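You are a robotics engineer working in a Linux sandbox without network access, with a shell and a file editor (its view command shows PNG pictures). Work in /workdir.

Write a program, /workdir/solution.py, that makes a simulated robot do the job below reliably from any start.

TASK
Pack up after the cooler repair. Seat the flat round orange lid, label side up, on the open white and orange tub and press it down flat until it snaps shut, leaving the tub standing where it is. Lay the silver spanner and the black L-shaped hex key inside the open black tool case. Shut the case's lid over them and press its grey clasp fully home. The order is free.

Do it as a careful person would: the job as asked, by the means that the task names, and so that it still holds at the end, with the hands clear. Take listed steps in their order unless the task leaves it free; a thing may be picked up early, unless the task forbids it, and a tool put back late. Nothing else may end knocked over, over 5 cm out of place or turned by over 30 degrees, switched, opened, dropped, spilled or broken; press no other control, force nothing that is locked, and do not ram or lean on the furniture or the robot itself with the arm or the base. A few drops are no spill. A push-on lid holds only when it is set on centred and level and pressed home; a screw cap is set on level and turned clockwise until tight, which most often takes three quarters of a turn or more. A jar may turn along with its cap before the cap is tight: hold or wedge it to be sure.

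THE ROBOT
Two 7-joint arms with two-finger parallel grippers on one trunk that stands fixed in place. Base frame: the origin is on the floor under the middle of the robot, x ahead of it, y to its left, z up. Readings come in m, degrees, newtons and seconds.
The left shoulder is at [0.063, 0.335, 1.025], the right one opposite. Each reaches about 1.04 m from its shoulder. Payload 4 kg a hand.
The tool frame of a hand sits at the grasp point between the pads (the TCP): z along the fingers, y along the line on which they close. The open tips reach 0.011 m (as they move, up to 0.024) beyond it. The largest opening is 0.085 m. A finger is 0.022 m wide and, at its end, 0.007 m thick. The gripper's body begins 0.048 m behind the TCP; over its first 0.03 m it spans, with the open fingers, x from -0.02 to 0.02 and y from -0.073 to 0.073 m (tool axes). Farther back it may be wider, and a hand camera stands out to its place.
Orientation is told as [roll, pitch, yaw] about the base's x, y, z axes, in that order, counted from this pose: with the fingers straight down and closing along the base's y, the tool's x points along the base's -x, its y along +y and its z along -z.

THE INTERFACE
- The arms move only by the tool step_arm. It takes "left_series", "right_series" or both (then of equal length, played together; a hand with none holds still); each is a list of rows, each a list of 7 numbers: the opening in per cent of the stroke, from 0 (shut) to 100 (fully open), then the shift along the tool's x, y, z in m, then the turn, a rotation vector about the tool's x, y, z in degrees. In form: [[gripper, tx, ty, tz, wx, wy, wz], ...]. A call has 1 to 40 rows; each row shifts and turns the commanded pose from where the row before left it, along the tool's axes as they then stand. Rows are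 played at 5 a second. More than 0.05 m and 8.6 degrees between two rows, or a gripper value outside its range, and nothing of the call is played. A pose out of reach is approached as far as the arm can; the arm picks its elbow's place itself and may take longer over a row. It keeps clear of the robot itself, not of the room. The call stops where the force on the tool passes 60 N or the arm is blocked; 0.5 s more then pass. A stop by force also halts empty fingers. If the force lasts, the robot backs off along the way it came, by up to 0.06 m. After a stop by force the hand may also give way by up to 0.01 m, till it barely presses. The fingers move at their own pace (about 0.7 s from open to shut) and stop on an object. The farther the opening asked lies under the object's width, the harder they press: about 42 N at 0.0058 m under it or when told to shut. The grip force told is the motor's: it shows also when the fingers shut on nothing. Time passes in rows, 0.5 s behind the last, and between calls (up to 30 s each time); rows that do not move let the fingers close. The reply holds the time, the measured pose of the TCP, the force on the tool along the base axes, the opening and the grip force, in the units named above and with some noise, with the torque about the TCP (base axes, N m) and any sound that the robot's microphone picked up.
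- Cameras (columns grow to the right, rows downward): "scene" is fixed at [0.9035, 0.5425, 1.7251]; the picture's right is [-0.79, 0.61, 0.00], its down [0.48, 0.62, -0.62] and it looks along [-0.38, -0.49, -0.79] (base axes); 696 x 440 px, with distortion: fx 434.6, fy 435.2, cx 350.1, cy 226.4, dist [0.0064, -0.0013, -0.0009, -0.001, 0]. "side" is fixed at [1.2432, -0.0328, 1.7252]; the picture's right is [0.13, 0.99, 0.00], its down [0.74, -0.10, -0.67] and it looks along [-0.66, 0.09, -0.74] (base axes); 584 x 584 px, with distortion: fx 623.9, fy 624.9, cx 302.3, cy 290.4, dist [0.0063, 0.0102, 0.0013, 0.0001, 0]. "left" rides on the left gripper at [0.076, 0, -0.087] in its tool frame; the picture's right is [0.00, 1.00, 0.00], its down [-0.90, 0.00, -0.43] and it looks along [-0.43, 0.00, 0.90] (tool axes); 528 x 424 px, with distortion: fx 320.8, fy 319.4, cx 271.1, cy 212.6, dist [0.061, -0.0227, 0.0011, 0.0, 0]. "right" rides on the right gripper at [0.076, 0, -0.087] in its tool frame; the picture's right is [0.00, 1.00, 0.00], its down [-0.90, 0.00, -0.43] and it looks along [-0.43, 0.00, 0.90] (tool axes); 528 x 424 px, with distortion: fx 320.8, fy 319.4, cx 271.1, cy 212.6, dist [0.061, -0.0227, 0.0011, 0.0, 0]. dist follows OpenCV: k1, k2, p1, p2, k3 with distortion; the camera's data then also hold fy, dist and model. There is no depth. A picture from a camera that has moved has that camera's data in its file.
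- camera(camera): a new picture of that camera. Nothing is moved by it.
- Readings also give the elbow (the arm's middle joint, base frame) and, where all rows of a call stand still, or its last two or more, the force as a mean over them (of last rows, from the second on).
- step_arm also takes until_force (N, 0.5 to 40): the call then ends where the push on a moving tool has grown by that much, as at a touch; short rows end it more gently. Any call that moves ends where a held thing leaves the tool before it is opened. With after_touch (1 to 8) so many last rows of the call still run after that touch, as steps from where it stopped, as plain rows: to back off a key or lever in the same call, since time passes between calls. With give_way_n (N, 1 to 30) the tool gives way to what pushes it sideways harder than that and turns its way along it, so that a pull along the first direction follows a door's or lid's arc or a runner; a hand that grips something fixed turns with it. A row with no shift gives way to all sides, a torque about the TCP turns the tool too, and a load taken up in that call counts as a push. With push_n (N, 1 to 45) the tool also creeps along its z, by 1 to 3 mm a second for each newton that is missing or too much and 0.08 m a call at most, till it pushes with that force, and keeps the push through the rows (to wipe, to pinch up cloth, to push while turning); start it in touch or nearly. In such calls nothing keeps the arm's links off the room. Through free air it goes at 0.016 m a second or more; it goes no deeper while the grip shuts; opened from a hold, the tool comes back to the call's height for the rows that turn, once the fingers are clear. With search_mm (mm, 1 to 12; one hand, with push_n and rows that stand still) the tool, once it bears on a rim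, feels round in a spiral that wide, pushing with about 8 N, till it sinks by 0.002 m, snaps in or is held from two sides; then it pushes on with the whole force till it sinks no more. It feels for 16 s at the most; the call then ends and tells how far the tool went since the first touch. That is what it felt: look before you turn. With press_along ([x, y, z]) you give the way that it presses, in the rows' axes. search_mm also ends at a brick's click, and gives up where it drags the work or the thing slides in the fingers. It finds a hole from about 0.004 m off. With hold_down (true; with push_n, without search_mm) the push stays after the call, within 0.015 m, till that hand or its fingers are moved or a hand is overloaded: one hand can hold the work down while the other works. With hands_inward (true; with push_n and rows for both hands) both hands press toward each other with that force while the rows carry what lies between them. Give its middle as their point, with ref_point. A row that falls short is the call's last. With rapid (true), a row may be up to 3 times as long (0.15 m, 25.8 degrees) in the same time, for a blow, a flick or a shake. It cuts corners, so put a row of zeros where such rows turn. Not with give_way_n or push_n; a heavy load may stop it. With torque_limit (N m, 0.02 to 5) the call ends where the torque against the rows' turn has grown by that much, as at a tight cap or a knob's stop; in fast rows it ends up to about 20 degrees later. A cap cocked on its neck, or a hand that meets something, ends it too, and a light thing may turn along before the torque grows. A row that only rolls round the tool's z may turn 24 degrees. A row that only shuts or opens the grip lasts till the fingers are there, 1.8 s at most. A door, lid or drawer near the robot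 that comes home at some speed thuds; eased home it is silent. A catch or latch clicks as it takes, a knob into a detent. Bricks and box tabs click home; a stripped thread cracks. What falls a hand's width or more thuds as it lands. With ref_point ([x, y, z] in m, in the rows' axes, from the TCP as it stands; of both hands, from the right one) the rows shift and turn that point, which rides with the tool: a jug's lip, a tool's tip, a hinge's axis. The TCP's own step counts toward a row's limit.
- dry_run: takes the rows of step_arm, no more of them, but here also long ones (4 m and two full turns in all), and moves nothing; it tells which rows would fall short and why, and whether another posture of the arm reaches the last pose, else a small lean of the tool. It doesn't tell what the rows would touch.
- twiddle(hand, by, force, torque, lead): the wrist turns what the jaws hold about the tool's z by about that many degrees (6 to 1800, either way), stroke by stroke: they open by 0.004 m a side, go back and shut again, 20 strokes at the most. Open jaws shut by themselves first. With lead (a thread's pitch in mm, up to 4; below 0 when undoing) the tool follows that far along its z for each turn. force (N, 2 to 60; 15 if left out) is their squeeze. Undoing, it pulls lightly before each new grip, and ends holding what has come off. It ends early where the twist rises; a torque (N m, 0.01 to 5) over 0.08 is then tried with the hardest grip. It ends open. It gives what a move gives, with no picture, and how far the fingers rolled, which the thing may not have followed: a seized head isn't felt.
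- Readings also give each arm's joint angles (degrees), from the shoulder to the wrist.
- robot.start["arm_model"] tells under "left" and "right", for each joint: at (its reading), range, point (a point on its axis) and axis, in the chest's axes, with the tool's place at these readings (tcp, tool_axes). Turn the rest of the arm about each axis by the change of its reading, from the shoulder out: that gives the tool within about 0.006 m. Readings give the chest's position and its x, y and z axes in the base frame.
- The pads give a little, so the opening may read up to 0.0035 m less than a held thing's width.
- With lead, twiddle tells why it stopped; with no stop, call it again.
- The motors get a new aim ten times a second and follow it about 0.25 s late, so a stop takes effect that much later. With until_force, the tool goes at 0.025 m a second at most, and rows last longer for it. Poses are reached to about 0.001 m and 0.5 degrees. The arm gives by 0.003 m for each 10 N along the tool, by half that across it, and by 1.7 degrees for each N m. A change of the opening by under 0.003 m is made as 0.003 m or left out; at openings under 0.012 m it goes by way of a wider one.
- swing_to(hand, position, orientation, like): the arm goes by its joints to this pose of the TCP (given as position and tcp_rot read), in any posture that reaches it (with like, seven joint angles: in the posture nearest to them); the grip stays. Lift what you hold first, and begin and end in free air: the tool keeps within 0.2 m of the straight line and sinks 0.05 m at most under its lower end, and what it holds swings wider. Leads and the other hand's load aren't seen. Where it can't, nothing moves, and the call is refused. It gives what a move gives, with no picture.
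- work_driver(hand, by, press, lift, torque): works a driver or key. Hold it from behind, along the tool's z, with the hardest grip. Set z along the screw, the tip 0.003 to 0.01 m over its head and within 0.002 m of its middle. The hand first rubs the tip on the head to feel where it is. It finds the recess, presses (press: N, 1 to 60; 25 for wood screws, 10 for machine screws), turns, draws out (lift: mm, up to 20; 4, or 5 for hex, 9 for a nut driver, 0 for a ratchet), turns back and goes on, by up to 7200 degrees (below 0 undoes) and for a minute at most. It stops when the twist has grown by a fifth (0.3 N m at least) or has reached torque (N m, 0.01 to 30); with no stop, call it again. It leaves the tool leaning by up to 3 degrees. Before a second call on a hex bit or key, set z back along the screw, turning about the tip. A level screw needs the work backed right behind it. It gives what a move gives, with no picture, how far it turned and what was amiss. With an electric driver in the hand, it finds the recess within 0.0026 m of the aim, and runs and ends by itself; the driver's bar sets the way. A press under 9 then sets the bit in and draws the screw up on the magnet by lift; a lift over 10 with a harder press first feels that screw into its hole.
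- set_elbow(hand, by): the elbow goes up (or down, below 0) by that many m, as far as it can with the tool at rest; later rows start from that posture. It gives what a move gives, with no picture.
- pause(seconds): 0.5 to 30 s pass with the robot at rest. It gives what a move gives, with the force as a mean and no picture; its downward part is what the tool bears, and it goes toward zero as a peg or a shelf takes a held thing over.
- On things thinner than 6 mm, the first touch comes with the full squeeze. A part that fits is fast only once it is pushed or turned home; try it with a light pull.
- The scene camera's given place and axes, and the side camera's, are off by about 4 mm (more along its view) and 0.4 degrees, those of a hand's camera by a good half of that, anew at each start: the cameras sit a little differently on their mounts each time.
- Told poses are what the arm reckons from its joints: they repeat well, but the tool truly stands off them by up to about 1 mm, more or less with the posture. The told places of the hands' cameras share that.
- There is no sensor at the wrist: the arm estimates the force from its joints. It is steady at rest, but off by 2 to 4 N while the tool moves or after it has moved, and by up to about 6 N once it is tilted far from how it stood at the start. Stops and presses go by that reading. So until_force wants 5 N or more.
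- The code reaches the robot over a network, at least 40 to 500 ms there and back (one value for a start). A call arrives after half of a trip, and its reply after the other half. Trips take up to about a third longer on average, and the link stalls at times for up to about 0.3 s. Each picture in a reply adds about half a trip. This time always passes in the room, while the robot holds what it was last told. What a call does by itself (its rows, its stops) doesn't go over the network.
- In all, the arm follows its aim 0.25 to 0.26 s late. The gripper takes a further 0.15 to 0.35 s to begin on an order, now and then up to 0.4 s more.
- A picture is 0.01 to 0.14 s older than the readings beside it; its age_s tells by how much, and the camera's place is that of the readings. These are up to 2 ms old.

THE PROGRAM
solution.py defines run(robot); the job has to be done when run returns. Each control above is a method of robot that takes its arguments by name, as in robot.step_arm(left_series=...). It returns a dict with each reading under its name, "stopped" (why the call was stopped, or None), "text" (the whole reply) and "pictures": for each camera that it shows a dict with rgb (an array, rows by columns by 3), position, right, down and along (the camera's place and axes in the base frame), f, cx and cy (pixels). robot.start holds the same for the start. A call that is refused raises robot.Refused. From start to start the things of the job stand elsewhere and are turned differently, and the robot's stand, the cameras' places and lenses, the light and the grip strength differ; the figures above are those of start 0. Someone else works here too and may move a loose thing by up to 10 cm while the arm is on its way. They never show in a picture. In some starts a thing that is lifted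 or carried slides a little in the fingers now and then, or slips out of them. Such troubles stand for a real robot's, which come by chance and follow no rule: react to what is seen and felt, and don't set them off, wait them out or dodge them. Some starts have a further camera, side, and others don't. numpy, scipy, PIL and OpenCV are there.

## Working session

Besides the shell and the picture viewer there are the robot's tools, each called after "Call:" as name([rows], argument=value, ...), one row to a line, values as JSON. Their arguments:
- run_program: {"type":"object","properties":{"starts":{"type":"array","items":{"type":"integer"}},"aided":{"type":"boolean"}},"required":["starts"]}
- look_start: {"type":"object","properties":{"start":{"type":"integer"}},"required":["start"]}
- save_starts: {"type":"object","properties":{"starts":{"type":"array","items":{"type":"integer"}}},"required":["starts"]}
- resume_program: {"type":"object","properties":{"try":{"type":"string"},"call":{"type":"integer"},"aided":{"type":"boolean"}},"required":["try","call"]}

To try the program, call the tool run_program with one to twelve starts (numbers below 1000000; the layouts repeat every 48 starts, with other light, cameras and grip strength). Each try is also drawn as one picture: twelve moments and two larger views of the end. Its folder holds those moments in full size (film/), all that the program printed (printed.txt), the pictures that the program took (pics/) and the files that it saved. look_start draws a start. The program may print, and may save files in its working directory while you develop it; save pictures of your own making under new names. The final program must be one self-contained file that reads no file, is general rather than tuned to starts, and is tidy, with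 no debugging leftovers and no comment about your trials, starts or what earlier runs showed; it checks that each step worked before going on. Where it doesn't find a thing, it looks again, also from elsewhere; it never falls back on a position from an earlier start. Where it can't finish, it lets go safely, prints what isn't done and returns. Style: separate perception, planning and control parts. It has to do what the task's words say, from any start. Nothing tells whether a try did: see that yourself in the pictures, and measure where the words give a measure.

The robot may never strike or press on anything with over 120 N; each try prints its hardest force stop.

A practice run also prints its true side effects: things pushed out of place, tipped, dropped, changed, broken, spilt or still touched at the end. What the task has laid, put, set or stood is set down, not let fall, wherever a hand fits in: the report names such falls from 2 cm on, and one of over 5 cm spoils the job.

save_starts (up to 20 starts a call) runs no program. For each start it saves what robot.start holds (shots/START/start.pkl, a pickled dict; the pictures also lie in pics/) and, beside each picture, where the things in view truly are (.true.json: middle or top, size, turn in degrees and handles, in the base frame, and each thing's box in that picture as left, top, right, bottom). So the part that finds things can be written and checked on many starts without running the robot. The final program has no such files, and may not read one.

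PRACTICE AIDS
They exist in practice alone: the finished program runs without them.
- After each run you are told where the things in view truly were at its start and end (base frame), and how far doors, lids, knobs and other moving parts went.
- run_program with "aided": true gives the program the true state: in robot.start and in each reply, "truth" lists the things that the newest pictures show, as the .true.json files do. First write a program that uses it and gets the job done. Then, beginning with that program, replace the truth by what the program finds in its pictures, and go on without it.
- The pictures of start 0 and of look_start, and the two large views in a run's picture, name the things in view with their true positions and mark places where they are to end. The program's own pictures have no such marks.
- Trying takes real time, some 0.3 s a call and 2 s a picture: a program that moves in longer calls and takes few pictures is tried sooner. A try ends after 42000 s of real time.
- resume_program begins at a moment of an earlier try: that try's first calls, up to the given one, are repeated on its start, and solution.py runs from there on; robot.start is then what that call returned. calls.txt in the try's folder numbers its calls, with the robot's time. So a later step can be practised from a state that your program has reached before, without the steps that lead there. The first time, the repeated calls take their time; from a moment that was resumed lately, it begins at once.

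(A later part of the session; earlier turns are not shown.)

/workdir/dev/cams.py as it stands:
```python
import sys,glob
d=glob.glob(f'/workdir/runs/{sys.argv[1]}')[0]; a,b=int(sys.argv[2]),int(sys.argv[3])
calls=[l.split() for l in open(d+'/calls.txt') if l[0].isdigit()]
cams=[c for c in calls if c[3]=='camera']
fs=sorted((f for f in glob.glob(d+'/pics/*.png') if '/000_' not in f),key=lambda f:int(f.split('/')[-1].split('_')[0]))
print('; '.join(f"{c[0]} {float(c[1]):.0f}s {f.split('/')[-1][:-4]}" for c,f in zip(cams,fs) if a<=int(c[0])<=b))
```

```bash
cd /workdir && python3 - <<'E'
import re
for r in ("090_start382",):
    L=open(f"runs/{r}/calls.txt").read().splitlines()
    print("\n".join(l for l in L if 100<float(l.split()[1])<175 and "dry_run" not in l))
E
python3 dev/cams.py 090_start382 60 110 2>/dev/null | head -40
```

```text
60 101.6 s step_arm
61 103.2 s step_arm
62 104.5 s step_arm
63 106.7 s step_arm
64 109.9 s swing_to
65 114.4 s swing_to
66 114.5 s camera
67 114.8 s camera
68 116.8 s camera
69 117.0 s camera
72 120.1 s step_arm
73 120.2 s camera
76 123.0 s step_arm
77 130.7 s swing_to
78 134.4 s swing_to
79 134.5 s camera
80 136.7 s step_arm
81 138.6 s step_arm
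82 140.6 s step_arm
83 141.6 s step_arm
84 143.6 s step_arm
85 145.7 s step_arm
86 145.8 s camera
87 146.0 s camera
89 150.1 s step_arm
90 150.2 s camera
91 150.4 s camera
92 151.5 s step_arm
93 153.6 s step_arm
94 155.0 s step_arm
95 157.2 s step_arm
96 159.2 s step_arm
97 159.3 s camera
98 159.6 s camera
99 159.8 s camera
102 165.4 s step_arm
103 165.5 s camera
104 165.7 s camera
105 167.1 s camera
106 167.3 s camera
66 114s 081_left; 67 115s 082_right; 68 117s 083_scene; 69 117s 084_side; 73 120s 088_right; 79 134s 096_left; 86 146s 104_scene; 87 146s 105_side; 90 150s 108_scene; 91 150s 109_side; 97 159s 116_scene; 98 160s 117_side; 99 160s 118_left; 103 166s 122_left; 104 166s 123_right; 105 167s 124_left; 106 167s 125_right; 109 177s 129_left
```

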